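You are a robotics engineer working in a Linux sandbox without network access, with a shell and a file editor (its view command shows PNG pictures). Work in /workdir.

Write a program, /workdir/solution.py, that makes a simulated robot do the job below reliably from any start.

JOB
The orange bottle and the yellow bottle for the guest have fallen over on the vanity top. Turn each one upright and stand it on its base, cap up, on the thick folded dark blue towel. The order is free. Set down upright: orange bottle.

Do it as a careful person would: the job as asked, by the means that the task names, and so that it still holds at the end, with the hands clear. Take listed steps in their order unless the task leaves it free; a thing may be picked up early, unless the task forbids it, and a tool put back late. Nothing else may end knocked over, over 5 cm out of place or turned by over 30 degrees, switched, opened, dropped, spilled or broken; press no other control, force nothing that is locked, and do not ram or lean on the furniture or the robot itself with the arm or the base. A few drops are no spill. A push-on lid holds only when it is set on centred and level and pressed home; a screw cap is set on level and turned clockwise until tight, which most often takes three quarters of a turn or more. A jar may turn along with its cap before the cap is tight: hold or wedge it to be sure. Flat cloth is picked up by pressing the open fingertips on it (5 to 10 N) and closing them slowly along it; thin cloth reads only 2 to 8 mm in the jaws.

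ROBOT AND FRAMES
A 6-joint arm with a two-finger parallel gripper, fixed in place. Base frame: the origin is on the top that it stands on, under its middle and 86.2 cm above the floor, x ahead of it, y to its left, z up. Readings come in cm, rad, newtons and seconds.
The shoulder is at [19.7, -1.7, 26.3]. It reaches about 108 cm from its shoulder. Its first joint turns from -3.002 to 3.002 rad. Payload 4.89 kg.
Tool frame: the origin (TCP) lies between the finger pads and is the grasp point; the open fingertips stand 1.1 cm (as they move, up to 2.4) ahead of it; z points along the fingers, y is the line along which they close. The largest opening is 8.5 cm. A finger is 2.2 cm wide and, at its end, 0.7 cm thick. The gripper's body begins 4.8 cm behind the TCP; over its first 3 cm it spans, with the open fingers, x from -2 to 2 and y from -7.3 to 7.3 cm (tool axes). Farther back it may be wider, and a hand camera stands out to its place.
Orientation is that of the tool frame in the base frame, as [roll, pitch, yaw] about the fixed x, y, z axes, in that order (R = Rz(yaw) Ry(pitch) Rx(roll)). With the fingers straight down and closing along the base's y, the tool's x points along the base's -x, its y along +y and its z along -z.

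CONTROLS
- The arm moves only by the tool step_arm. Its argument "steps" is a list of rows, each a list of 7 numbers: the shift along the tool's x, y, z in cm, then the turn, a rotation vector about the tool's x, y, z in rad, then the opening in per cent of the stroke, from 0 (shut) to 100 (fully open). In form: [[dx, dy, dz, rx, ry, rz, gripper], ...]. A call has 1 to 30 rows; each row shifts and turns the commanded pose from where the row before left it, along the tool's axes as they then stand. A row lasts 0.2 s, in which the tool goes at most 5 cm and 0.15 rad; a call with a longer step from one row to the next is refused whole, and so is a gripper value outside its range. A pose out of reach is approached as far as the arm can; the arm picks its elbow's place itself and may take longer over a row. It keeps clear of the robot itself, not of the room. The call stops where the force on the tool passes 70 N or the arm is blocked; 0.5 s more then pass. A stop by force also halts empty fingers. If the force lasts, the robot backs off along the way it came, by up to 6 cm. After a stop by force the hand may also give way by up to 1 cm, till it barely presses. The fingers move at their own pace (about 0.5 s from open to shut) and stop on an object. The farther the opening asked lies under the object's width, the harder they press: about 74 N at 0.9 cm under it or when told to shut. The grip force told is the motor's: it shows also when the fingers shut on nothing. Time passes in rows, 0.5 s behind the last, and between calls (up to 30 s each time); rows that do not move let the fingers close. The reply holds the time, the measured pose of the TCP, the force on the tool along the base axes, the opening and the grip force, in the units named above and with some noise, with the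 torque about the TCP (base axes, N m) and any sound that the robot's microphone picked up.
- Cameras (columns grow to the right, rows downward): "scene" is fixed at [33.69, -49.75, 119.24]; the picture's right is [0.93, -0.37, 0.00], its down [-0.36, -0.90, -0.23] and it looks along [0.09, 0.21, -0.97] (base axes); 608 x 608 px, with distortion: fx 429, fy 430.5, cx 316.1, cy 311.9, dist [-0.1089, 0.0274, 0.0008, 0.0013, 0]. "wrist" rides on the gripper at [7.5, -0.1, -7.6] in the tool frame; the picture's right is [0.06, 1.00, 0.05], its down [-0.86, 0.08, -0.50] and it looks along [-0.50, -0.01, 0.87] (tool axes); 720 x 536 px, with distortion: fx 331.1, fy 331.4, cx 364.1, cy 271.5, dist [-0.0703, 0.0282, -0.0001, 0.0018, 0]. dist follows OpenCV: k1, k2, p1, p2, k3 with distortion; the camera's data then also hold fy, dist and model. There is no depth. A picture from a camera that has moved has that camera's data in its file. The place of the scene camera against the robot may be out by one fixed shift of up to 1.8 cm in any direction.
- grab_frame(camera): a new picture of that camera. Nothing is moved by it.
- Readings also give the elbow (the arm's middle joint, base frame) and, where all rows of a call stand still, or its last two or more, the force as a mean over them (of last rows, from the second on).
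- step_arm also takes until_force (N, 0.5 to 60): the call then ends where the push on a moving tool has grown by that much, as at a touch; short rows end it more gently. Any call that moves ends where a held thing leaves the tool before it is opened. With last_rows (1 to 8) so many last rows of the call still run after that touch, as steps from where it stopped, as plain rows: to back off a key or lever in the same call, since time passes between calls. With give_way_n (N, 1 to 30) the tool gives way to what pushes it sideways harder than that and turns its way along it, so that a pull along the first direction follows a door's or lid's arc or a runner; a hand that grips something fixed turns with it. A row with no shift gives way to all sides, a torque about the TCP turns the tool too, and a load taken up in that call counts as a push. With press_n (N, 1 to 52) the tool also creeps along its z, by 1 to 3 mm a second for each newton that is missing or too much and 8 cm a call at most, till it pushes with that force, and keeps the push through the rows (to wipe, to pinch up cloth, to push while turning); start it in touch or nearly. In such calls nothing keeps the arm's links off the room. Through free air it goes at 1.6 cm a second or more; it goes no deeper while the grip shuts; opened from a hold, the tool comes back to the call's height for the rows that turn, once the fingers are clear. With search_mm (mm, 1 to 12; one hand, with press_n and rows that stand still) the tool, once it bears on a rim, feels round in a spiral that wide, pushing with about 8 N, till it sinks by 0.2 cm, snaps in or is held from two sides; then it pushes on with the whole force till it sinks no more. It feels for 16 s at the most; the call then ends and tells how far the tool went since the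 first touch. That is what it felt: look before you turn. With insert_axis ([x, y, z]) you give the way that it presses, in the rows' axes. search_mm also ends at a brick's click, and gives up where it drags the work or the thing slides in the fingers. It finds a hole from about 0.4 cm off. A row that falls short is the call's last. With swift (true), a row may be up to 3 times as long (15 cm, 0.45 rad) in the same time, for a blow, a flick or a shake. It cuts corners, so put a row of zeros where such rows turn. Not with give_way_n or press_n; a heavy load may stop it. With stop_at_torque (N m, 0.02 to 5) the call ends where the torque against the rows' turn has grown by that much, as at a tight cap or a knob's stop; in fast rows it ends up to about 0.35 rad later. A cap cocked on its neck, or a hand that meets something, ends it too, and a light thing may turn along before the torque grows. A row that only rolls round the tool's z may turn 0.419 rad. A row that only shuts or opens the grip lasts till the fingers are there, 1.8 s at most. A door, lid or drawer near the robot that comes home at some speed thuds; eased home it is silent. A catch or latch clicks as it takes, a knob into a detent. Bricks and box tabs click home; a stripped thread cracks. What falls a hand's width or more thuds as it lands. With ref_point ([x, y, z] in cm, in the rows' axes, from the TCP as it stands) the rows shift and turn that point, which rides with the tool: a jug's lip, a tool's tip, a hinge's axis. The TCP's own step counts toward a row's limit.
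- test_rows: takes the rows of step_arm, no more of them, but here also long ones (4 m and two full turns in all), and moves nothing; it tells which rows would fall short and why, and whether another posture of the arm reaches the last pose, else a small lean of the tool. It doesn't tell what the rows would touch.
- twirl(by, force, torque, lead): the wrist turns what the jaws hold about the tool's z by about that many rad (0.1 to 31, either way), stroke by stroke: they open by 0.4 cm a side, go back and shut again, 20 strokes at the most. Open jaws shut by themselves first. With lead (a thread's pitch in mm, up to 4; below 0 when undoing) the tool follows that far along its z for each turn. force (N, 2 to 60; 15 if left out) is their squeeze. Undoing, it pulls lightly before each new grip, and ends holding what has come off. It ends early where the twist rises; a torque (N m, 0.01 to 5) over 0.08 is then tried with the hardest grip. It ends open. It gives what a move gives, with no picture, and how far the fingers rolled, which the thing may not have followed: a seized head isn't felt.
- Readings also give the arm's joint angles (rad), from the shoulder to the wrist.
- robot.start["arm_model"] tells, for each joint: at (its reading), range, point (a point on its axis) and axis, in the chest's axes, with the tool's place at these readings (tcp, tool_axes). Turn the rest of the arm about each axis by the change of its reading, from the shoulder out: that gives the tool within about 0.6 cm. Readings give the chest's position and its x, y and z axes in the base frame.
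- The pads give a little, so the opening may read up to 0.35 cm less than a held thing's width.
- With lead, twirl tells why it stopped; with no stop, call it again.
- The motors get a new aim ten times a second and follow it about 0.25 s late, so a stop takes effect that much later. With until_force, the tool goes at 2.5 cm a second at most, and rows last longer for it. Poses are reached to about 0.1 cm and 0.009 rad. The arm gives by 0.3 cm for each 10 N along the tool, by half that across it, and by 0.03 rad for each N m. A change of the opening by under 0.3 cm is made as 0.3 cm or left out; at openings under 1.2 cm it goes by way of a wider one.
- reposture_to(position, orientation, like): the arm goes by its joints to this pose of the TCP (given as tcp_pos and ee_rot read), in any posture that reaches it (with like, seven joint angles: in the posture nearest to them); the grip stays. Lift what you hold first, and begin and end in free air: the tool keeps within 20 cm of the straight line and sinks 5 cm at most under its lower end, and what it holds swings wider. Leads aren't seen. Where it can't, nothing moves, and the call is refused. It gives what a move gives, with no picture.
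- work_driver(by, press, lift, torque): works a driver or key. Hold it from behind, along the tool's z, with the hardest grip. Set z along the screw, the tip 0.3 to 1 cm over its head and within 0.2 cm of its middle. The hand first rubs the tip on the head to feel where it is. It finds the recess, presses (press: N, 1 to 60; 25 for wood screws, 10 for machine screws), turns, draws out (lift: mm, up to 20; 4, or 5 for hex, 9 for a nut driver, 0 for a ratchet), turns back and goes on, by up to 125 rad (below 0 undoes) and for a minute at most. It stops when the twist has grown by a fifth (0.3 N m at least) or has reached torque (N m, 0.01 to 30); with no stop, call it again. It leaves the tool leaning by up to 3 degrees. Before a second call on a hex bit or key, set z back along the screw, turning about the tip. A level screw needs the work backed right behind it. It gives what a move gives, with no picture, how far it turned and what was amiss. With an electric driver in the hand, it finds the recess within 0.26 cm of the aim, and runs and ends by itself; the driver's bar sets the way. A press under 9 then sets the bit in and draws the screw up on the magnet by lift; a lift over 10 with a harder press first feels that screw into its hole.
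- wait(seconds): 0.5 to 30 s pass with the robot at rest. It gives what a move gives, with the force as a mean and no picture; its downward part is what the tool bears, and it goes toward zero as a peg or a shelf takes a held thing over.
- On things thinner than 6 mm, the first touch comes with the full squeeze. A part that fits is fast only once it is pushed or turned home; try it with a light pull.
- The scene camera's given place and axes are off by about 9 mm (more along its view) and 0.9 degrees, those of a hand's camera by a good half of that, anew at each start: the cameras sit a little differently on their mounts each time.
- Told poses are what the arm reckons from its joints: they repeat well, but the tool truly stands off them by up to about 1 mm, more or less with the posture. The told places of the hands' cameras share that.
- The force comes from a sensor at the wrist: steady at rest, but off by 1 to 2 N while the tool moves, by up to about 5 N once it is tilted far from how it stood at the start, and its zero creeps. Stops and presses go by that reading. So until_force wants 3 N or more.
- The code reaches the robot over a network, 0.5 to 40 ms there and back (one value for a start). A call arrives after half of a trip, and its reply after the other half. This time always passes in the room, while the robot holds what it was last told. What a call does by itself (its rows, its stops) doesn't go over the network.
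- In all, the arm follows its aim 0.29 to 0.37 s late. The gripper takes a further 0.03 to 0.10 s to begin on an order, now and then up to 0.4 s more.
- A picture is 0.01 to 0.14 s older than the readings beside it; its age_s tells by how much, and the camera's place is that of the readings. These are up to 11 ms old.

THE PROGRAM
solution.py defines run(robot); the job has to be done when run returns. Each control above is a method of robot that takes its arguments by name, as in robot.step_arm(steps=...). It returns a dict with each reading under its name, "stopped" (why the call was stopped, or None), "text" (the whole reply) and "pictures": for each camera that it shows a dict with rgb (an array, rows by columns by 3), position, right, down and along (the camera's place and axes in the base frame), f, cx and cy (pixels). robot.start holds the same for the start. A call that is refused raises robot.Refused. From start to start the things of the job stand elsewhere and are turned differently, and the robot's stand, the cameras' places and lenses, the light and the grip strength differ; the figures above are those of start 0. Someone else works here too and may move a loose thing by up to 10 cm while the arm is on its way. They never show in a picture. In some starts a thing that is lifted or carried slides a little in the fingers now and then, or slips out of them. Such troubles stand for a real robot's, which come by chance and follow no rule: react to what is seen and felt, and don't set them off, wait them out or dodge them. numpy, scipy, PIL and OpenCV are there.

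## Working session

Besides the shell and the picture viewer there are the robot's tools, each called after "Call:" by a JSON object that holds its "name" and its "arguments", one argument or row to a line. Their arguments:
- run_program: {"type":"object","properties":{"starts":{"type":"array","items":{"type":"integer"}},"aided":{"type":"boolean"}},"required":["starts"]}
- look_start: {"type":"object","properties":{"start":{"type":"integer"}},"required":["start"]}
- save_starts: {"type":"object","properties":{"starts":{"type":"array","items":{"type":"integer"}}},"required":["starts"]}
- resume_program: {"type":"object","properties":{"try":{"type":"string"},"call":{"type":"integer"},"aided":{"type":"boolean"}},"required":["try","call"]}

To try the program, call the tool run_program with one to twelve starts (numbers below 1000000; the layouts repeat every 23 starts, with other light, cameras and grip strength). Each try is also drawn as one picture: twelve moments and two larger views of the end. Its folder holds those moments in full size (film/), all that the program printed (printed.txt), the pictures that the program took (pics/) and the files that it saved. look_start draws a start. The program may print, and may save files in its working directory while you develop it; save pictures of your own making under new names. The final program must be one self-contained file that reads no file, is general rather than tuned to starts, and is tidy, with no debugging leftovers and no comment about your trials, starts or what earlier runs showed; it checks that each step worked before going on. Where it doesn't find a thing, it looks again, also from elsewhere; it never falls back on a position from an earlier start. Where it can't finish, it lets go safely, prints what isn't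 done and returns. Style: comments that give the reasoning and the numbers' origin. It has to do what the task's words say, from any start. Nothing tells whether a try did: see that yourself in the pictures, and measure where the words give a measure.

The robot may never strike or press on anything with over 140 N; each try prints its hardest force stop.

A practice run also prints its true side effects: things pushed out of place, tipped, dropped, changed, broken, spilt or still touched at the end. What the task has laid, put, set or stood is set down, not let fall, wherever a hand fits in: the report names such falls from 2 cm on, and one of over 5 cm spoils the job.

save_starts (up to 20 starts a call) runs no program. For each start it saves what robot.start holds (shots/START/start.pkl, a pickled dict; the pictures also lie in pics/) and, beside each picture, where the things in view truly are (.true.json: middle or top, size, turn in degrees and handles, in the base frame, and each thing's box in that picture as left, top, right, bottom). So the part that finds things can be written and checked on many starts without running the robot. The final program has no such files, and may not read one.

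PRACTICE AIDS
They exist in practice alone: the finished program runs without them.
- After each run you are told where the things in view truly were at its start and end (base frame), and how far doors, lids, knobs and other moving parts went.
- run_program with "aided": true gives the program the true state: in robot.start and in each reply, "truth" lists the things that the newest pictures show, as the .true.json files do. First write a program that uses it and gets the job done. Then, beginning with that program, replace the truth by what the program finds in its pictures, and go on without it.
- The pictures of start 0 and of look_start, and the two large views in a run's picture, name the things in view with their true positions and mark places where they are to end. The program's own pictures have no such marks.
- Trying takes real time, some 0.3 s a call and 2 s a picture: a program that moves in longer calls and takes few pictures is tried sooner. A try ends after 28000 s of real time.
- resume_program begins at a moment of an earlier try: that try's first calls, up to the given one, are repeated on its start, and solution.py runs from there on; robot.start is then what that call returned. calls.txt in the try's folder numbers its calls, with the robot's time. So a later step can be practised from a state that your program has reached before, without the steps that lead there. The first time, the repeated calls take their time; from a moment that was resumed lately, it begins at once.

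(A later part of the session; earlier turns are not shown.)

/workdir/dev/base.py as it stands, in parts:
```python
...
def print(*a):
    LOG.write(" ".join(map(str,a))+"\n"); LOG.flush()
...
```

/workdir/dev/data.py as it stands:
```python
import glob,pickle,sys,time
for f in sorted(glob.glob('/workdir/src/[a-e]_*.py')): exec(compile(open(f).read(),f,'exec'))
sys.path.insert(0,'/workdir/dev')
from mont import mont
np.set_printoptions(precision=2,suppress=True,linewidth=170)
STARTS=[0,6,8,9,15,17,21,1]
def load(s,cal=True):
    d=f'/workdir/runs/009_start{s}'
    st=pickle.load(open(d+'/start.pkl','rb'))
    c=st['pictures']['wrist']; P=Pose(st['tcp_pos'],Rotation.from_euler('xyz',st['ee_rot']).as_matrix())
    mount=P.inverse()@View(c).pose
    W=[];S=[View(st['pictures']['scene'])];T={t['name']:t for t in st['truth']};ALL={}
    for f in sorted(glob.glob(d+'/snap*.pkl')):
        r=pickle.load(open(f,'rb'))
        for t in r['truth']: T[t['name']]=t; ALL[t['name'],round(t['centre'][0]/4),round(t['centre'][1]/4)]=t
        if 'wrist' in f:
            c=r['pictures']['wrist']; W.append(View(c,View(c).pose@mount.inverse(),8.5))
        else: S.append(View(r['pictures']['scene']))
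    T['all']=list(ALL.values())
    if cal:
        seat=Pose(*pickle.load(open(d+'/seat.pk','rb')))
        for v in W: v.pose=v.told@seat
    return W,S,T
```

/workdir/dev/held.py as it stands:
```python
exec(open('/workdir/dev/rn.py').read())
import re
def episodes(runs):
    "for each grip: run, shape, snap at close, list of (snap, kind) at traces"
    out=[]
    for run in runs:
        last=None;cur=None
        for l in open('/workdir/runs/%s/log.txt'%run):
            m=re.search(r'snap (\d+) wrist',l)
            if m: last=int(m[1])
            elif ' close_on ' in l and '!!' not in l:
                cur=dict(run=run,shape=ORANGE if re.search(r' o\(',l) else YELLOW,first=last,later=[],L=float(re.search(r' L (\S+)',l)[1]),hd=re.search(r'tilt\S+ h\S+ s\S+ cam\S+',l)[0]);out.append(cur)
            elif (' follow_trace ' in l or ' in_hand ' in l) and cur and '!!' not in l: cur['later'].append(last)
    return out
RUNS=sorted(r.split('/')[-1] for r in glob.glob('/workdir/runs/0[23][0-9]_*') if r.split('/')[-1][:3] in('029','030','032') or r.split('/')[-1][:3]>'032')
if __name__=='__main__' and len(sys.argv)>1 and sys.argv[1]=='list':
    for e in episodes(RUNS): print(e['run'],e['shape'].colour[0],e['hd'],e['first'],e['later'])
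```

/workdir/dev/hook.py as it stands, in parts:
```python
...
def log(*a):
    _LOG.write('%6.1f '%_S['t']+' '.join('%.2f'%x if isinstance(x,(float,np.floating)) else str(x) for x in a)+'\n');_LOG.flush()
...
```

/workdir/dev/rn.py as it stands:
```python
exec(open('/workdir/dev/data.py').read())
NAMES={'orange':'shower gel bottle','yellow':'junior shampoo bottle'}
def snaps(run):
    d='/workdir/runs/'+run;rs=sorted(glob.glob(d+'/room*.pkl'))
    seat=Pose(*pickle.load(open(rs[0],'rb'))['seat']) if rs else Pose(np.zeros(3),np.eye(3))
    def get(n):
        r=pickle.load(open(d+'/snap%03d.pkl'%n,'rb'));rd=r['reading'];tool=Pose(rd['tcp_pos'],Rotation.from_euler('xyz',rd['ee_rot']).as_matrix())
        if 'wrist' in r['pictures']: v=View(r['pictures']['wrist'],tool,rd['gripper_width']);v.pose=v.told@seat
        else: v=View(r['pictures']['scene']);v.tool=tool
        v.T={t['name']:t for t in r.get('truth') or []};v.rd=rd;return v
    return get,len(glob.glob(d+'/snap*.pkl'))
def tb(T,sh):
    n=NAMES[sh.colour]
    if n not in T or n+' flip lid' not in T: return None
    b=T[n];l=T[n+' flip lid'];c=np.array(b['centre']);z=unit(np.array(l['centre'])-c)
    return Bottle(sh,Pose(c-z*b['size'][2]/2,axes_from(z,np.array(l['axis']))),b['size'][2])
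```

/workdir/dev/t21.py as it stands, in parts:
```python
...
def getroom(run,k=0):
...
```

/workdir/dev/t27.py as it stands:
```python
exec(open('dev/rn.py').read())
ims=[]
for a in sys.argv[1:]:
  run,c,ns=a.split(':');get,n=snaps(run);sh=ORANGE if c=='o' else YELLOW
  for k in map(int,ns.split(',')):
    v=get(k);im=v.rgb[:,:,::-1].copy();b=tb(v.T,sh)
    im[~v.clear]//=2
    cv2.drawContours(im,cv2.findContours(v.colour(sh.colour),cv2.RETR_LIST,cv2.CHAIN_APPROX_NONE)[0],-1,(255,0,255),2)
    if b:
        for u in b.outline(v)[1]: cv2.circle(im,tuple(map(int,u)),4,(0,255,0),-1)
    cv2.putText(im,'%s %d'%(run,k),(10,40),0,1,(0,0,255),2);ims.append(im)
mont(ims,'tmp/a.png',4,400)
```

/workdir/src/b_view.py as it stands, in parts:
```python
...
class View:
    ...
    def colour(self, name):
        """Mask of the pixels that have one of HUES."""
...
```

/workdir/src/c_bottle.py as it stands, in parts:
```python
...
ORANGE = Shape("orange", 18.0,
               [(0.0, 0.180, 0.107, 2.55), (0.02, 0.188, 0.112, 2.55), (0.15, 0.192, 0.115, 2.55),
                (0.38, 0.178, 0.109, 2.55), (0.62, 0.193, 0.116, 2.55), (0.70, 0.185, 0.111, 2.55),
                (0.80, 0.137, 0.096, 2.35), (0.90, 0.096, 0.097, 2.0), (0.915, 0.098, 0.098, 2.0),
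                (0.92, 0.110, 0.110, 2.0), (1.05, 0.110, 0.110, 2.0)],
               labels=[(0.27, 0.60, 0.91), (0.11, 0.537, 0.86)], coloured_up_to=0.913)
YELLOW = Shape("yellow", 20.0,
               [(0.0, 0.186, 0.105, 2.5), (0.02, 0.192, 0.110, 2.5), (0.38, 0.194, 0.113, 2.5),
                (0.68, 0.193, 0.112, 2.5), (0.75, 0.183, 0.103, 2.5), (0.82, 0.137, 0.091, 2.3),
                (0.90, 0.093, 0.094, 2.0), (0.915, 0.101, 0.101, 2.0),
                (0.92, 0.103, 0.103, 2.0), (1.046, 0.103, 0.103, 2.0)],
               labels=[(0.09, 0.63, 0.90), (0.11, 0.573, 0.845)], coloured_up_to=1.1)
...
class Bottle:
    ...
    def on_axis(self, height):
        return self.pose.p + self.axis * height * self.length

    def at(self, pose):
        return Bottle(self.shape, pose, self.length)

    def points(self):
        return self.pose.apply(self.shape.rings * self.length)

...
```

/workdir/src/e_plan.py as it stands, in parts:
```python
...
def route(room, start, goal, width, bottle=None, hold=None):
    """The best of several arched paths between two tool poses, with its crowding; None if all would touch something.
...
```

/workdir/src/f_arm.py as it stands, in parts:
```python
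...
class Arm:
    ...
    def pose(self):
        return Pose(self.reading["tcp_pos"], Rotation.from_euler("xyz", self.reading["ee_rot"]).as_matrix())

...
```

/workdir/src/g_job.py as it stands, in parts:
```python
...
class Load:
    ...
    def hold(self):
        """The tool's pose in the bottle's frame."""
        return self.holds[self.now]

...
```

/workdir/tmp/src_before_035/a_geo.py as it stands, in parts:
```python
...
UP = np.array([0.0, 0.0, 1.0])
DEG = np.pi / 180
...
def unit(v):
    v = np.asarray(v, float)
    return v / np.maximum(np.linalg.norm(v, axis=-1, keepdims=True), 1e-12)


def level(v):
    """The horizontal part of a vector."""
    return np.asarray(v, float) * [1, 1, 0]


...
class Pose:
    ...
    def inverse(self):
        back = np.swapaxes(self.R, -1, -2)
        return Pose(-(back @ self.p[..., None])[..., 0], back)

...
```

Call:
{"name": "run_program", "arguments": {
  "starts": [6,7,16,19],
  "aided": true
}}

```text
start 6: the program ran to its end; ended at 316 s after 195 calls; force stops 0; side effects: none; picture: runs/036_start6/film.png
truly, at the start (base frame, cm): shower gel bottle middle [65.2, 4.6, 1.5], turned 89.0 degrees; folded hand towel middle [41.7, 2.7, 1.9]; junior shampoo bottle middle [107.8, 19.6, 17.7], turned 176.0 degrees; shower gel bottle flip lid middle [55.6, 4.8, 1.5], turned to 0.0 degrees (shut 0.0, open 150.0); face cloth middle [49.8, 31.9, -0.4], its own corners [[65.5, 45.5, 0.5], [36.6, 47.8, -0.3], [34.6, 18.5, -0.4], [63.6, 17.1, -0.2]], 100% lying open; measuring jug middle [22.6, 26.8, 6.8], turned -15.0 degrees
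truly, at the end (base frame, cm): shower gel bottle middle [43.7, 3.3, 11.2], turned -5.0 degrees; folded hand towel middle [41.6, 2.8, 1.4]; junior shampoo bottle middle [37.7, 4.0, 12.0], turned -94.0 degrees; junior shampoo bottle flip lid middle [38.5, 4.9, 22.6], turned to -0.0 degrees (shut 0.0, open 150.0); shower gel bottle flip lid middle [43.2, 3.1, 20.8], turned to -0.0 degrees (shut 0.0, open 150.0); measuring jug middle [22.6, 26.8, 6.8], turned -15.0 degrees; face cloth middle [49.8, 31.9, -0.4], its own corners [[65.5, 45.5, 0.5], [36.6, 47.8, -0.3], [34.6, 18.5, -0.4], [63.6, 17.1, -0.2]], 100% lying open
truly, parts that move: shower gel bottle flip lid turns from 0 (shut) to 150 (open) degrees: 0 at the start, 0 to 0 on the way, -0 at the end; junior shampoo bottle flip lid turns from 0 (shut) to 150 (open) degrees: -0 at the start, -0 to 0.8 on the way, -0 at the end; right mirror door turns from 0 (shut) to 105 (open) degrees: 0 at the start, 0 to 0 on the way, 0 at the end; hair dryer switch slides from 0 (shut) to 19 (open) mm: -0 at the start, -0 to -0 on the way, -0 at the end; toothbrush button slides from 0 (shut) to 2 (open) mm: -0 at the start, -0 to -0 on the way, -0 at the end; spray bottle trigger turns from 0 (shut) to 20 (open) degrees: -0 at the start, -0 to -0 on the way, -0 at the end

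start 7: the program ran to its end; ended at 481 s after 295 calls; force stops 0; side effects: none; picture: runs/036_start7/film.png
truly, at the start (base frame, cm): shower gel bottle middle [38.8, -34.8, 1.9], turned 41.0 degrees; folded hand towel middle [14.6, -23.1, 2.4]; junior shampoo bottle middle [78.2, -54.6, 17.0], turned 131.0 degrees; face cloth middle [47.8, -8.1, 0.3], its own corners [[66.8, -9.7, 1.3], [49.7, 11.0, 0.4], [28.7, -6.9, 0.2], [47.1, -27.1, 0.4]], 100% lying open; bath salts lid middle [63.2, 6.9, 7.7], turned 152.0 degrees; measuring jug middle [27.5, 5.2, 7.0], turned -60.0 degrees; lid middle [53.2, 15.2, 4.6], turned -62.0 degrees; bath salts jar middle [63.2, 6.9, 4.1], turned 152.0 degrees; body butter jar middle [53.2, 15.2, 2.3], turned -62.0 degrees; left mirror door middle [52.3, 12.3, 62.8], turned to 0.0 degrees (shut 0.0, open 105.0); spray bottle middle [41.7, 25.0, 13.0], turned 21.0 degrees; shower gel bottle flip lid middle [33.1, -28.2, 2.0], turned to 0.0 degrees (shut 0.0, open 150.0); wide-tooth comb middle [70.6, -13.3, 0.3], turned 133.0 degrees; teaspoon middle [74.7, -6.0, 0.6], turned 108.0 degrees; rubber duck middle [25.8, 22.8, 3.6], turned -89.0 degrees
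truly, at the end (base frame, cm): shower gel bottle middle [19.8, -26.3, 11.1], turned 171.0 degrees; folded hand towel middle [14.5, -23.1, 2.0]; junior shampoo bottle middle [13.8, -26.7, 11.8], turned -91.0 degrees; junior shampoo bottle flip lid middle [14.0, -27.0, 21.6], turned to -0.0 degrees (shut 0.0, open 150.0); shower gel bottle flip lid middle [19.3, -25.9, 19.9], turned to -0.0 degrees (shut 0.0, open 150.0); lid middle [40.0, -55.6, 13.9], turned -123.0 degrees
truly, parts that move: left mirror door turns from 0 (shut) to 105 (open) degrees: 0 at the start, 0 to 0 on the way, 0 at the end; shower gel bottle flip lid turns from 0 (shut) to 150 (open) degrees: 0 at the start, 0 to 0 on the way, -0 at the end; right mirror door turns from 0 (shut) to 105 (open) degrees: 0 at the start, 0 to 0 on the way, 0 at the end; junior shampoo bottle flip lid turns from 0 (shut) to 150 (open) degrees: -0 at the start, -0 to -0 on the way, -0 at the end; hair dryer switch slides from 0 (shut) to 17 (open) mm: -0 at the start, -0 to -0 on the way, -0 at the end; toothbrush button slides from 0 (shut) to 1 (open) mm: -0 at the start, -0 to -0 on the way, -0 at the end; top left vanity drawer slides from 0 (shut) to 595 (open) mm: 0 at the start, 0 to 0 on the way, 0 at the end

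start 16: the program ran to its end; ended at 410 s after 294 calls; force stops 0; side effects: spare shampoo tipped; shower gel on the floor; spare shampoo on the floor; shower gel was dropped, not set down; spare shampoo was dropped, not set down; picture: runs/036_start16/film.png
truly, at the start (base frame, cm): shower gel bottle middle [72.1, 8.5, 3.0], turned -87.0 degrees; folded hand towel middle [37.3, 0.8, 1.9]; junior shampoo bottle middle [110.0, 19.9, 18.7], turned 177.0 degrees; shower gel bottle flip lid middle [61.6, 8.5, 3.0], turned to 0.0 degrees (shut 0.0, open 150.0)
truly, at the end (base frame, cm): shower gel bottle middle [68.0, -45.4, -88.7], turned -23.0 degrees; folded hand towel middle [37.2, 0.6, 1.5]; junior shampoo bottle middle [35.8, -79.1, -88.5], turned 180.0 degrees
truly, parts that move: shower gel bottle flip lid turns from 0 (shut) to 150 (open) degrees: 0 at the start, 0 to 16 on the way, 4.7 at the end; junior shampoo bottle flip lid turns from 0 (shut) to 150 (open) degrees: -0 at the start, -0 to -0 on the way, -0 at the end; right mirror door turns from 0 (shut) to 105 (open) degrees: 0 at the start, 0 to 0 on the way, 0 at the end; hair dryer switch slides from 0 (shut) to 19 (open) mm: -0 at the start, -0 to -0 on the way, -0 at the end; toothbrush button slides from 0 (shut) to 2 (open) mm: -0 at the start, -0 to -0 on the way, -0 at the end; spray bottle trigger turns from 0 (shut) to 20 (open) degrees: -0 at the start, -0 to -0 on the way, -0 at the end; top left vanity drawer slides from 0 (shut) to 646 (open) mm: 0 at the start, 0 to 0 on the way, 0 at the end; left mirror door turns from 0 (shut) to 105 (open) degrees: 0 at the start, 0 to 0 on the way, 0 at the end
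Not done: the yellow bottle was not seen to stand on the towel (it or the towel was not found).
Not done: the orange bottle was not seen to stand on the towel (it or the towel was not found).

start 19: the program ran to its end; ended at 219 s after 155 calls; force stops 0; side effects: none; picture: runs/036_start19/film.png
truly, at the start (base frame, cm): shower gel bottle middle [6.7, -59.2, 1.5], turned -10.0 degrees; folded hand towel middle [5.9, -30.0, 1.9]; junior shampoo bottle middle [21.1, -100.6, 17.9], turned 86.0 degrees; bath salts lid middle [56.6, -44.3, 7.6], turned 57.0 degrees; face cloth middle [32.9, -42.5, -0.3], its own corners [[46.8, -58.1, -0.2], [48.7, -29.2, -0.2], [19.4, -27.4, -0.3], [18.2, -56.5, -0.2]], 100% lying open; wide-tooth comb middle [46.3, -63.8, -0.2], turned 88.0 degrees; bath salts jar middle [56.6, -44.3, 3.7], turned 57.0 degrees; toilet roll middle [35.7, -82.5, 4.3], turned -156.0 degrees; right mirror door middle [49.0, -69.5, 66.3], turned to 0.0 degrees (shut 0.0, open 105.0); teaspoon middle [59.7, -60.1, 0.1], turned 69.0 degrees; shower gel bottle flip lid middle [8.3, -49.6, 1.6], turned to 0.0 degrees (shut 0.0, open 150.0); lid middle [60.9, -29.3, 4.3], turned -44.0 degrees; left mirror door middle [51.7, -30.5, 66.3], turned to 0.0 degrees (shut 0.0, open 105.0); tissue middle [50.9, -84.2, 2.9], its own corners [[56.1, -93.8, 2.3], [56.0, -74.6, 2.3], [52.2, -74.6, 6.3], [52.3, -93.8, 6.3]], 55% lying open
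truly, at the end (base frame, cm): shower gel bottle middle [-0.5, -50.8, 1.5], turned 37.0 degrees; folded hand towel middle [5.9, -30.0, 1.9]; junior shampoo bottle middle [21.1, -100.6, 17.9], turned 86.0 degrees
truly, parts that move: right mirror door turns from 0 (shut) to 105 (open) degrees: 0 at the start, 0 to 0 on the way, 0 at the end; shower gel bottle flip lid turns from 0 (shut) to 150 (open) degrees: 0 at the start, 0 to 0 on the way, 0 at the end; left mirror door turns from 0 (shut) to 105 (open) degrees: 0 at the start, 0 to 0 on the way, 0 at the end; junior shampoo bottle flip lid turns from 0 (shut) to 150 (open) degrees: -0 at the start, -0 to -0 on the way, -0 at the end; hair dryer switch slides from 0 (shut) to 19 (open) mm: -0 at the start, -0 to -0 on the way, -0 at the end
Not done: the yellow bottle was not seen to stand on the towel (no way was found to move the orange bottle).
Not done: the orange bottle was not seen to stand on the towel (no way was found to move the orange bottle).
```

```bash
cd /workdir && sed -i "s|m=re.search(r'true(\\\\S+)',l);out.append(m\[1\] if m else '?')|m=re.search(r'true(\\\\S+)',l);s=re.search(r'slip(\\\\S+)',l);s=s[1].replace('.0','') if s else '(0,0,0)';out.append((m[1] if m else '?')+('' if s=='(0,0,0)' else '~'+s))|" dev/ew.py && cat > dev/f.sh <<'E'
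#!/bin/bash
grep -v snap /workdir/runs/$1/log.txt | awk -v a=$2 -v b=$3 '$1+0>0{t=$1} t>=a && t<=b' | sed -E 's/q \[[^]]*\]//; s/ 0 \{.seconds.: ([0-9.]+)\}//; s/\{.until_force.: ([0-9]+)[0-9.]*\}/u\1/; s/step_arm/s/; s/, /,/g; s/ +/ /g' | cut -c1-${4:-170}
E
chmod +x dev/f.sh; python dev/ew.py 036_start6 036_start7 036_start16 036_start19 | cut -c1-330; cat dev/t34.py
```

```text
== 036_start6 
 33.7 0.28 tilt10.0 h0.420 s0.40 cam+1 w 6.41 uv [-20.27 -1.79]  91 [#45s w6.5 O0] (0.0,0.0) (0.0,0.8) stand_on_top OK 
 91.5 0.76 tilt20.0 h0.670 s-0.40 cam-1 w 4.51 uv [ 3.5 -0.17]  (-0.1,0.5)~(4,0,0) [#72s w4.1 Y4] (2.2,-5.0)~(5.5,0,0) (2.6,-4.4)~(5.5,0,0) (2.3,-5.6)~(5.5,0,0) [#99s w4.9 Y9] [#110s w6.5 Y6] [#113s w4.9 Y10] LOOK stand_first OK 
 231.6 0.06 tilt10.0 h0.670 s-0.80 cam+1 w 4.07 uv [-2.97 -0.77]  (0.4,0.4) (-1.8,-0.1)~(0,1,0) (-2.4,-0.2)~(0,1,0) (-1.8,-0.2)~(0,1,0) [#167s w4.7 O3 Y6] LOOK stand_second OK
== 036_start7 
 38.8 0.28 tilt20.0 h0.420 s0.40 cam+1 w 5.83 uv [-17.09 -15.43]  90 [#45s w5.9 O44] 43~(0,0,24) [#48s w5.9 O20] (-0.4,-19.9)~(0,0,24) [#54s w6.4 O90] !!95.1 'the orange bottle is not where it was') LOOK recover OK 
 122.3 0.65 tilt20.0 h0.420 s0.80 cam+1 w 5.90 uv [-17.04 -15.43]  89 [#87s w3.6 O1] LEFT (0.2,-0.6)~(9,2,0) (0.2,-0.6)~(9,2,0) LEFT !!161.3 'the orange bottle has slipped out of the fingers') LOOK recover OK 
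 182.7 1.50 tilt25.0 h0.670 s-0.80 cam+1 w 4.11 uv [0.42 2.63]  !!197.9 'the yellow bottle is not where it was') LOOK recover OK 
 218.8 1.51 tilt25.0 h0.670 s-0.40 cam+1 w 4.13 uv [0.43 2.63]  (-0.8,1.1) [#141s w4.1 Y35] [#142s w4.1 Y16] (-14.7,-4.7)~(0.5,2,4) [#145s w4.1 Y19] (-18.2,-4.7)~(0.5,2,4) (-19.0,-4.7)~(0.5,2,4) !!262.5 'the bottle did not come down on the towel') (-18.1,0.7)~(0.5,2,4) (-18.4,0.1)~(0.5,2,4) [#162s w4.6 Y23] [#165s w8.5 Y0] put_d
 309.0 0.06 tilt10.0 h0.670 s-0.80 cam+1 w 4.12 uv [0.43 2.63]  (-0.0,0.6) [#193s w4.0 Y5] (0.0,-4.7) (-0.0,-4.7) (-1.8,-4.7)~(0,0.5,0) LOOK stand_first OK 
 399.0 0.54 tilt10.0 h0.670 s-0.80 cam+1 w 3.77 uv [ 2.1 -2.5]  (0.2,0.6) (0.0,1.3) (0.7,1.3) (-0.6,1.3) [#268s w4.6 O4 Y2] LOOK stand_second OK
== 036_start16 
 36.5 0.05 tilt10.0 h0.420 s0.40 cam+1 w 4.26 uv [ -2.61 -37.04]  90 [#44s w4.3 O2] (0.5,-1.9)~(9.5,-0.5,0) (-1.8,2.8)~(11,0,0) (-2.5,2.4)~(11,0,0) [#53s w4.5 O5] [#57s w6.0 O2] !!95.3 'the orange bottle is not where it was') LOOK recover OK 
 110.8 1.64 tilt25.0 h0.670 s0.40 cam+1 w 4.90 uv [3.75 0.5 ]  (-0.1,0.5)~(3,0,0) [#109s w4.8 Y18] [#110s w4.8 Y22] (-20.7,5.6)~(4,1,-12) [#113s w4.8 Y11] (-10.2,5.3)~(4,1,-12) (-9.6,5.7)~(4,1,-12) LOOK stand_first OK 
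 204.3 0.26 tilt20.0 h0.670 s-0.40 cam+1 w 4.48 uv [-3.53 0.79]  (-0.3,-0.5)~(4.5,0,0) (-0.2,-0.5)~(4.5,0,0) (-0.5,0.2)~(4.5,0,0) [#169s w4.3 Y8] (-0.7,-0.3)~(4.5,0,0) [#191s w7.7 O20 Y32] [#193s w8.5 O90 Y90] LOOK None None stand_second OK None None None None None None
== 036_start19 
 42.1 0.40 tilt20.0 h0.420 s0.40 cam+1 w 6.47 uv [-25.5 0.75]  90 [#47s w6.6 O37] 37~(0.5,-0.5,20) [#50s w6.6 O17] (0.5,-16.4)~(0,-0.5,24) [#53s w6.6 O13] (-0.0,-13.2)~(0,-0.5,24) [#61s w7.1 O90] !!107.7 'the orange bottle is not where it was') LOOK recover OK !!129.3 o way was found to move the orange bottle') LOOK recover OK !
import sys;A=sys.argv[1:];sys.argv=sys.argv[:1]
exec(open('dev/t21.py').read())
r=getroom(A[0],int(A[1]));b=r.bottles[YELLOW if A[2]=='y' else ORANGE]
print(b.middle,b.axis,b.length,'up in bottle',b.pose.R.T@UP)
G=grips_for(r,b)
for g in G[:5]: print(gd(g,b),joints_for(g.take)[0])
P=plans_for_top(r,b,G);print(len(P))
for c,g,st in P[:40:8]:
    R=route(r,g.take.shifted(LIFT*UP),arrival(st@g.hold),g.width,b,g.hold);print('%.2f'%c,gd(g,b),st.p,R and R[1].max())
```

View /workdir/runs/036_start16/film.png

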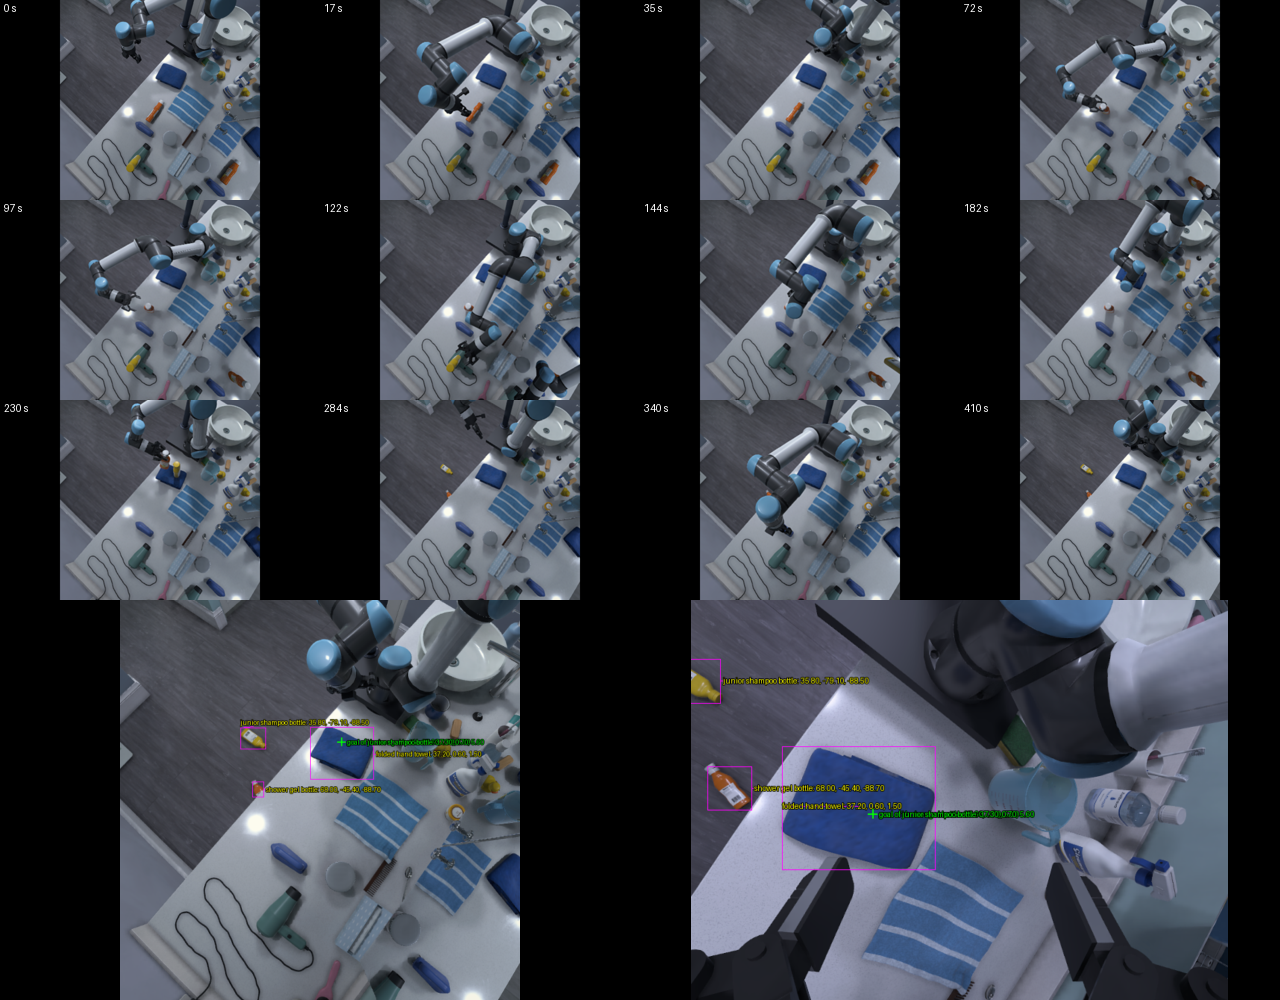

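```bash
cd /workdir && cat > dev/t42.py <<'E'
exec(open('/workdir/dev/rn.py').read())
np.set_printoptions(precision=3)
def skew(v): return np.array([[0,-v[2],v[1]],[v[2],0,-v[0]],[-v[1],v[0],0]])
for run in sys.argv[1:]:
    rs=[pickle.load(open(f,'rb')) for f in sorted(glob.glob('runs/%s/snap*.pkl'%run))]
    rows=[]
    for r in rs:
        d=r['reading'];R=Rotation.from_euler('xyz',d['ee_rot']).as_matrix();T={t['name']:t for t in r.get('truth') or []}
        rows.append((d['finger_force']>10,R,np.array(d['ft_torque']),np.array(d.get('mean force',d['ft_force'])),d['t'],T,np.array(d['tcp_pos']),d['gripper_width']))
    if run==sys.argv[1]: print({k:v for k,v in rs[15]['reading'].items() if k in('text',)})
    E=[r for r in rows if r[7]>8]
    A=lambda R,t:np.hstack([R,skew(UP)@R,np.eye(3),R*t/300])
    X=np.concatenate([A(r[1],r[4]) for r in E]);cs=[]
    for j in(2,3):
        y=np.concatenate([r[j] for r in E]);c=np.linalg.lstsq(X,y,rcond=1e-6)[0];cs.append(c);print(run,len(E),'rms',(X@c-y).std().round(4),c)
    for r in rows:
        if r[0]:
            bs=[b for b in(tb(r[5],s) for s in(ORANGE,YELLOW)) if b and np.linalg.norm(b.middle-r[6])<12]
            if not bs: continue
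            b=min(bs,key=lambda b:np.linalg.norm(level(b.middle-r[6])));tq=r[2]-A(r[1],r[4])@cs[0];F=r[3]-A(r[1],r[4])@cs[1];fw=unit(np.cross(r[1][:,1],UP))
            print('  %3.0f %s W %.1f off %.2f true %.2f'%(r[4],b.shape.colour[0],-F[2],100*(np.cross(tq,UP)@fw)/-F[2],(b.on_axis(.42)-r[6])@fw),end=';')
    print()
E
python dev/t42.py 036_start16 036_start7
```

```text
{'text': 't: 73.2\ntcp_pos: [75.82, 0.86, 16.56]\nee_rot: [3.131, -1.393, 1.895]\nft_force: [-1.5, -0.3, -3.0]\nmean force: [-1.62, -0.3, -3.06]\nft_torque: [0.48, 0.01, -0.24]\ngripper_width: 4.32\nfinger_force: 37.8\njoint angles: [-0.443, 1.178, 0.0, 0.707, 0.571, 0.773, 0.183]\nelbow: [41.79, -16.2, 42.61]\nchest position: [0.01, 0.01, 26.28]\nchest axes: [[1.0, 0.0, 0.0], [0.0, 1.0, 0.0], [0.0, 0.0, 1.0]]'}
036_start16 58 rms 0.0705 [-0.183  0.183 -0.359  0.133  0.213  0.146  0.065 -0.039 -0.381  0.043 -0.027  0.01 ]
036_start16 58 rms 0.5718 [-1.331 -1.585  0.052 -1.627  1.622  2.381  0.294 -0.163  0.411  0.243  0.396 -0.134]
   59 o W 0.4 off -19.43 true 0.13;   65 o W 4.0 off -2.73 true 0.15;   73 o W 2.2 off 18.09 true -0.79;   77 o W 6.3 off 7.71 true -0.23;   81 o W 5.1 off 6.31 true -0.13;  131 y W 0.6 off -0.71 true -0.50;  137 y W 4.3 off 0.16 true -0.66;  148 y W 1.1 off -12.53 true -3.30;  152 y W 1.7 off -2.82 true -1.62;  160 y W -6.2 off -0.16 true -1.53;  220 o W 1.7 off 17.20 true 0.41;  226 o W 5.3 off 6.65 true 0.50;  231 o W 5.5 off 7.38 true 0.48;  233 o W 5.7 off 6.83 true 0.51;  242 o W -2.8 off -7.37 true 0.55;
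036_start7 44 rms 0.0777 [ 0.096  0.09   0.192  0.193 -0.084 -0.078  0.115  0.13   0.179 -0.028  0.001 -0.019]
036_start7 44 rms 0.6532 [-0.907  0.398 -0.797  0.944  0.939 -1.027  0.732  0.406 -0.511 -0.188 -0.028  0.115]
   61 o W -2.8 off -0.29 true 0.15;   68 o W 3.6 off 0.69 true 0.22;   74 o W 4.7 off 2.85 true -0.22;   78 o W 4.5 off 0.92 true -0.05;  138 o W -1.7 off 7.71 true 0.17;  144 o W 3.6 off -0.26 true 0.14;  155 o W 0.4 off 8.44 true 0.65;  159 o W 4.5 off 2.72 true 0.66;  236 y W -3.3 off 0.23 true 0.22;  241 y W 2.8 off -5.66 true 0.15;  254 y W 6.0 off 0.39 true -0.86;  258 y W 5.8 off 0.01 true -1.21;  262 y W -0.3 off -22.67 true -1.25;  269 y W 5.7 off -2.15 true -1.20;  272 y W 5.7 off -1.67 true -1.17;  324 y W -0.7 off -13.54 true 0.87;  329 y W 6.1 off 2.44 true 0.87;  334 y W 5.9 off 1.98 true 0.90;  337 y W 5.6 off 0.48 true 0.82;  345 y W -3.4 off 3.56 true 1.03;  412 o W 0.5 off 13.51 true 0.81;  417 o W 4.8 off 4.65 true 0.87;  422 o W 4.3 off 3.54 true 0.88;  425 o W 4.4 off 3.56 true 0.79;  433 o W -5.0 off -0.74 true 0.91;
```

```bash
cd /workdir; g(){ grep -E "#($2) " runs/$1/log.txt | sed -E 's/ +/ /g; s/step_arm/s/' | cut -c1-175; }; g 036_start7 "4[2-5]"; g 036_start19 "4[4-7]"; g 036_start16 "10[5-9]|110"; g 036_start7 "14[0-2]"; ls runs/036_start19/room* runs/036_start16/room*; cat dev/t21.py | head -24
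```

```text
 66.6 #42 s 7 [39.62, -35.65, 6.37] F [0.5, -0.1, -2.9] w 5.95 43.10 q [-1.15 0.5 2.44 3.29 1.46 -0.28] s90 j0 
 67.6 #43 wait 0 {'seconds': 0.5} [39.62, -35.65, 6.36] F [0.42, -0.17, -3.04] w 5.95 43.10 q [-1.15 0.5 2.44 3.29 1.46 -0.28] s90 j0 
 73.0 #45 s 23 [42.99, -31.32, 15.99] F [2.0, 1.5, -5.8] w 5.92 42.30 q [-0.77 0.84 1.29 0.96 2. -0.17] s44 j0 
 72.5 #44 s 7 [6.37, -60.41, 6.15] F [0.7, 0.4, -6.3] w 6.56 60.90 q [-1.8 0.62 2.09 3.07 1.55 -0.05] s90 j0 
 73.5 #45 wait 0 {'seconds': 0.5} [6.37, -60.41, 6.14] F [0.72, 0.62, -6.14] w 6.56 61.20 q [-1.8 0.62 2.09 3.07 1.55 -0.05] s90 j0 
 78.8 #47 s 23 [6.21, -59.6, 16.15] F [0.8, -1.0, -6.7] w 6.56 61.30 q [-1.57 1.05 0.87 0.79 2.16 -0.25] s37 j0 
 135.8 #106 s 7 [109.58, 19.92, 26.45] F [3.3, 1.0, -5.1] w 4.97 39.00 q [ 0.14 1.4 0.32 2.84 1.93 -2.97] s0 j0 
 136.8 #107 wait 0 {'seconds': 0.5} [109.58, 19.92, 26.45] F [3.35, 0.98, -5.0] w 4.97 38.50 q [ 0.14 1.4 0.32 2.84 1.93 -2.97] s0 j0 
 144.3 #109 s 30 [61.24, 5.6, 35.07] F [0.9, -1.7, -1.5] w 4.75 38.10 q [-0.01 0.54 1.12 1.02 1.88 -0.83] s0 j18 
 147.0 #110 s 10 [41.03, 4.58, 28.69] F [1.2, -2.6, -1.9] w 4.75 38.10 q [-0.05 0.4 1.65 0.92 1.87 -0.23] s0 j22 
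 247.6 #141 s 30 [39.99, -46.96, 22.92] F [0.4, -0.1, -6.5] w 4.06 42.00 q [-1.12 0.46 1.52 1.67 1.71 -0.96] s0 j35 
 252.7 #142 s 20 [15.05, -30.06, 24.52] F [1.5, -0.3, -6.8] w 4.06 42.80 q [-1.64 0.36 1.82 1.04 1.67 0.05] s0 j16 
runs/036_start16/room012.pkl
runs/036_start16/room023.pkl
runs/036_start16/room035.pkl
runs/036_start16/room047.pkl
runs/036_start16/room057.pkl
runs/036_start16/room067.pkl
runs/036_start16/room077.pkl
runs/036_start19/room012.pkl
runs/036_start19/room023.pkl
runs/036_start19/room027.pkl
runs/036_start19/room031.pkl
runs/036_start19/room035.pkl
exec(open('dev/rn.py').read())
def getroom(run,k=0):
    d=pickle.load(open(sorted(glob.glob('runs/%s/room*.pkl'%run))[k],'rb'))
    if d['towel'] is None: return getroom(run,k+1)
    r=Room.__new__(Room);r.vanity=Pose(*d['vanity']);r.side=d['side'];r.camera=Pose(*d['camera']);r.table=d['table'];t=d['towel'];r.towel=Towel(Pose(*t[:2]),*t[2:])
    r.bottles={sh:Bottle(sh,Pose(*b[:2]),b[2]) for sh,b in zip((ORANGE,YELLOW),d['bottles']) if b}
    if 'P' in d: r.take_in(d['P'])
    else: r.points=d['points']
    r.map()
    if 'bare' in d: r.bare=d['bare']
    else:
        get,_=snaps(run);r.bare=np.zeros((0,4));r.map_bare([get(n) for n in range(2,12)],r.at(grid_of(np.arange(-8,122,.5),np.arange(-6,55,.5),[r.table]))[:,:,0])
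    return r
def gd(g,b): return 'c%.2f tilt%.0f h%.2f s%.1f cam%+.0f w%.1f'%(g.cost,np.degrees(np.arcsin(-g.hold.R[2,2])),g.hold.p[2]/b.length,-g.hold.p[:2]@unit(g.hold.R[:2,2]),np.sign(g.hold.R[2,0]),g.width)+' pg%.1f'%palm_gaps(b,g.hold)
if __name__=='__main__':
  for run in sys.argv[1:]:
    r=getroom(run);O,Y=r.bottles[ORANGE],r.bottles[YELLOW];t0=time.time();print(run,len(r.bare))
    def show(n,pl,b):
        global t0
        c,g,st=pl[0];print('  ',n,'%.2f'%c,gd(g,b),'uv',r.towel.pose.inverse().apply(st.p)[:2].round(1),*(lambda R:['route',R and '%.2f tight %d'%(R[1].max(),(R[1]>.3).sum())])(route(r,g.take.shifted(LIFT*UP),arrival(st@g.hold),g.width,b,g.hold)));t0=time.time();r.bottles[b.shape]=b.at(st);return b.at(st)
    O=show('top',plans_for_top(r,O,grips_for(r,O)),O)
    Y=show('1st',plans_for_first(r,Y,O),Y)
    show('2nd',plans_for_second(r,O,Y),O)
```

```bash
cd /workdir && cat > dev/t43.py <<'E'
import sys;A=sys.argv[1:];sys.argv=sys.argv[:1]
exec(open('dev/t21.py').read())
for a in A:
    run,k,c,n=a.split(':');r=getroom(run,int(k));sh=YELLOW if c=='y' else ORANGE;get,_=snaps(run);v0,v1=get(int(n)),get(int(n)+1)
    b=tb(v0.T,sh);hold=b.pose.inverse()@v0.tool;path,cr=route(r,v0.tool,v1.tool,v0.width,b,hold)
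    B=[b.at(t@hold.inverse()) for t in path[::10]]
    print(a,'lean',np.array([x.lean/DEG for x in B]).round().astype(int),'low',np.array([x.points()[...,2].min()-r.table for x in B]).round().astype(int),'cr %.2f'%cr.max())
E
python dev/held.py list | grep -E "036_start(7|16|19) " | cut -c1-80
```

```text
036_start16 o tilt10.5 h0.421 s0.50 cam+1 13 [14, 15, 16, 17]
036_start16 y tilt24.1 h0.667 s0.46 cam+1 24 [25, 26, 27, 28]
036_start16 o tilt20.1 h0.667 s-0.38 cam+1 36 [37, 38, 39, 40]
036_start19 o tilt20.4 h0.419 s0.50 cam+1 13 [14, 15, 16, 17]
036_start7 o tilt21.3 h0.418 s0.51 cam+1 13 [14, 15, 16]
036_start7 o tilt20.1 h0.420 s0.81 cam+1 23 [24, 25, 26]
036_start7 y tilt24.7 h0.670 s-0.38 cam+1 37 [38, 39, 40, 41, 42, 43]
036_start7 y tilt9.8 h0.670 s-0.89 cam+1 50 [51, 52, 53, 54]
036_start7 o tilt9.5 h0.668 s-0.75 cam+1 62 [63, 64, 65, 66]
```

```bash
cd /workdir && python dev/t43.py 036_start16:1:y:25 036_start7:1:y:38 036_start7:0:o:14 036_start19:0:o:14; python dev/t27.py 036_start16:y:24,26,27 036_start7:y:37,39,40 036_start7:o:15 036_start19:o:15; python dev/t34.py 036_start19 1 o; grep " test " runs/036_start19/log.txt | tail -2 | cut -c1-200
```

```text
036_start16:1:y:25 lean [ 0  6 22 38 47 41 25 11  6] low [ 9 15 17 19 19 19 18 16 11] cr 0.07
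036_start7:1:y:38 lean [ 1  6 24 43 52 44 23  5  4] low [12 15 14 13 13 12 13 14 12] cr 0.00
036_start7:0:o:14 lean [90 86 76 61 44 27 13  3  1] low [ 4  2 -2 -5 -5 -3  2  7  9] cr 0.03
036_start19:0:o:14 lean [90 86 76 62 46 29 14  4  0] low [ 4  2 -1 -4 -4 -2  3  7  9] cr 0.24
[ -0.57 -50.7    1.58] [-0.6   0.8  -0.01] 18.09266809908271 up in bottle [ 0.02  1.   -0.01]
c26.10 tilt0 h0.42 s0.0 cam+1 w6.5 pg2.7 [-1.94  0.6   2.11  2.72  1.56 -1.02]
c26.10 tilt0 h0.42 s0.0 cam-1 w6.5 pg2.7 [-1.94  0.6   2.11  2.72  1.56  2.12]
c37.10 tilt10 h0.42 s0.0 cam-1 w6.5 pg2.4 [-1.98  0.61  2.23  3.01  1.49  2.72]
c37.30 tilt10 h0.42 s0.0 cam+1 w6.5 pg2.4 [-1.98  0.61  2.23  3.01  1.49 -0.42]
c46.54 tilt20 h0.42 s1.2 cam+1 w6.5 pg3.2 [-2.02  0.62  2.33  3.28  1.41 -0.44]
112
26.63 c26.10 tilt0 h0.42 s0.0 cam+1 w6.5 pg2.7 [ -0.13 -51.76  -0.43] 23.663656343673278
26.88 c26.10 tilt0 h0.42 s0.0 cam+1 w6.5 pg2.7 [ -5.97 -49.34  -0.43] 23.663656343673278
37.50 c37.30 tilt10 h0.42 s0.0 cam+1 w6.5 pg2.4 [ -0.13 -51.76  -0.43] 38.26887628236612
46.55 c46.54 tilt20 h0.42 s1.2 cam+1 w6.5 pg3.2 [ -0.13 -51.76  -0.43] None
46.65 c46.54 tilt20 h0.42 s1.2 cam+1 w6.5 pg3.2 [  3.59 -56.03  -0.43] 51.295454570013234
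 188.8     test row 8, 9, 10, 11 (row 8: the arm would meet the robot's body; short by 2.8 cm and 0.017 rad; another posture of the arm reaches the last pose) | would fall short: row 8, 9, 10, 11 (row
 188.8     test row 8, 9, 10, 11 (row 8: the arm would meet the robot's body; short by 2.8 cm and 0.017 rad; another posture of the arm reaches the last pose) | would fall short: row 8, 9, 10, 11 (row
```

View /workdir/tmp/a.png

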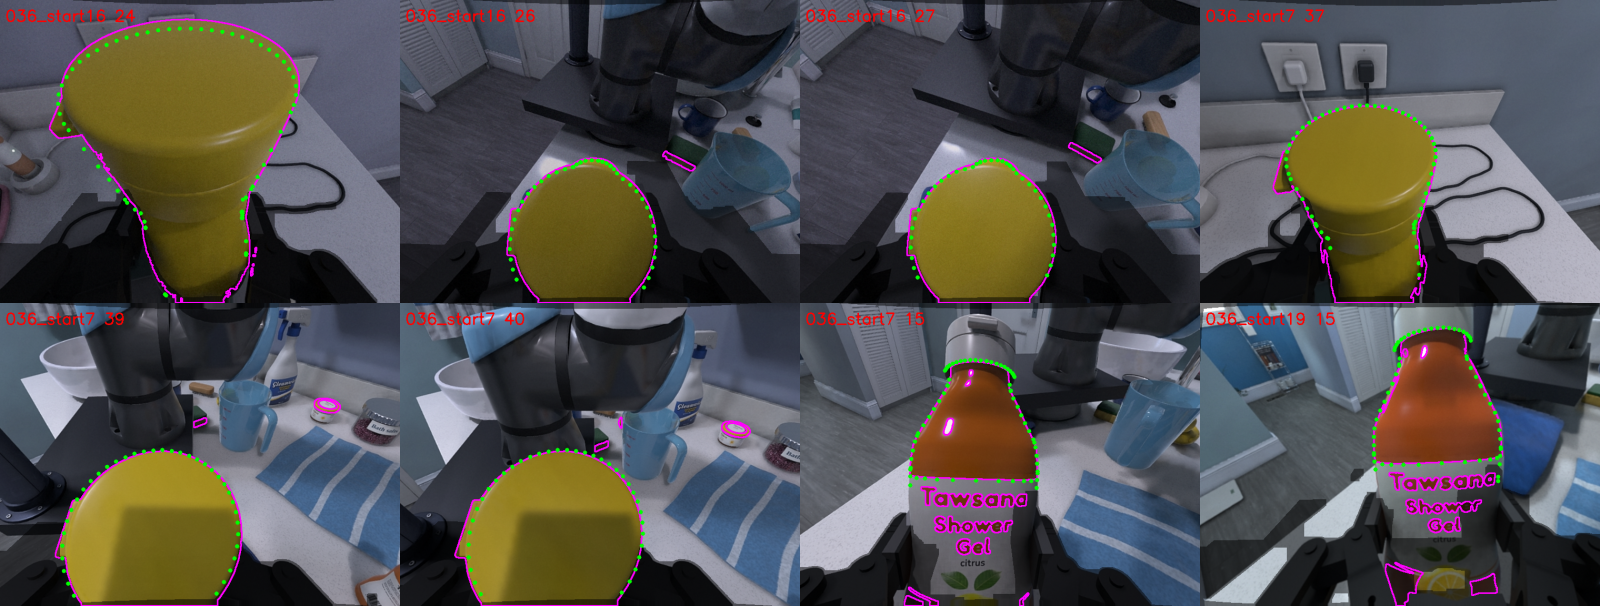

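```bash
cd /workdir; dev/f.sh 036_start16 204 204.4 150 | tail -6; dev/f.sh 036_start16 233 285 150 | grep -v wait; cat dev/t32.py
```

```text
 204.3 look_round (3s) table -0.71 towel (37.3,1.1,4.8)(24.5,18.1) [37.2,0.9,1.7] 
 y(35,3,13) lean 11.3 L 21.7 | err(0.1,0.0,0.2) ax(-0.0,-0.2) yaw1 true(-9.1,6.6) L 22.0 
 o(73,4,9) lean 0.2 L 19.7 | err(-0.1,-0.1,-0.1) truetilt 0
 204.3 stand_first (10s) DONE
 204.3 test None | every row is in reach
 204.3 choose cost 0.26 tilt20.0 h0.670 s-0.40 cam+1 w 4.48 uv [-3.53 0.79] yaw -171.67
 233.4 check_hold in_hand slip(4.5,0.0,0.0) tilt20.1 h0.894 s-0.38 cam+1 o(38,-5,22) lean 0.3 L 19.8 | err(-0.1,-0.0,-0.7) ax(0.4,0.1) yaw-0 true(-0.5
 241.4 #169 s 30 u11 [37.07,-2.25,18.8] F [-1.5,-1.3,2.0] w 4.28 38.40 s0 j8 stopped in row 30: the force on the tool changed by as much as was asked;
 242.4 check_hold in_hand slip(4.5,0.0,0.0) tilt20.1 h0.894 s-0.38 cam+1 o(37,-3,11) lean 0.1 L 19.8 | err(-0.1,0.0,-0.6) ax(0.6,0.3) yaw-0 true(-0.7,
 243.7 #172 s 3 [37.07,-2.14,19.15] F [-1.4,-0.8,-1.6] w 4.28 38.40 s1 j8 
 245.6 #174 s 1 [37.07,-2.2,19.23] F [-1.5,-1.0,-2.5] w 4.28 38.80 s1 j8 
 248.0 #176 s 3 [37.07,-2.19,19.23] F [-1.58,-0.53,-2.75] w 5.00 0.00 s1 j8 
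 252.3 #177 s 18 u6 [36.69,-1.18,16.05] F [-1.7,-1.6,2.1] w 5.00 0.20 s2 j6 
 254.3 #178 s 7 [36.8,-1.3,15.99] F [-1.6,-2.0,1.6] w 5.00 0.00 s2 j7 
 258.6 #180 s 3 [36.83,-1.43,16.0] F [-1.56,-1.58,-0.5] w 5.40 0.00 s2 j7 
 262.6 #181 s 17 [36.75,-1.36,15.95] F [-1.0,-1.4,1.5] w 5.40 0.10 s2 j7 
 266.3 #183 s 3 [36.76,-1.4,15.98] F [-1.47,-0.99,0.42] w 5.69 0.10 s2 j7 
 269.9 #186 s 3 [36.76,-1.43,16.03] F [-1.49,-1.05,0.39] w 6.70 0.10 s2 j8 
 273.9 #187 s 17 [36.96,-2.02,15.82] F [-2.3,-0.8,-1.1] w 6.70 0.00 s3 j10 
 277.5 #190 s 3 [36.97,-2.02,15.83] F [-2.54,-0.67,-1.77] w 7.67 0.10 s3 j10 
 280.1 #191 s 10 [39.47,-9.03,18.31] F [-2.6,0.9,-6.5] w 7.67 0.00 s20 j32 
 281.6 #192 s 3 [39.53,-9.12,18.29] F [-2.17,0.21,-5.07] w 8.53 0.10 s20 j32 
 284.5 #193 s 11 [30.03,-16.59,34.73] F [-1.4,1.0,-2.2] w 8.53 0.10 s90 j90 ('heard','thud,thud,thud,thud')
exec(open('/workdir/dev/held.py').read())
for a in sys.argv[1:]:
    run,ks=a.split(':');get,_=snaps(run)
    for k in map(int,ks.split(',')):
        v=get(k);o=tb(v.T,ORANGE);y=tb(v.T,YELLOW)
        P=v.tool.inverse().apply(o.points().reshape(-1,3));m=np.abs(P[:,0])<2
        print(run,k,'w',v.rd['gripper_width'],'F',v.rd['ft_force'],'zmin %.2f'%P[m,2].min(),'at x %.1f'%P[m][P[m,2].argmin(),0],'zmin(|x|<1) %.2f'%P[np.abs(P[:,0])<1,2].min(),'O lean %.1f'%(o.lean/DEG),'foot',o.pose.p,y and ('Y %.1f'%(y.lean/DEG),y.pose.p))
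```

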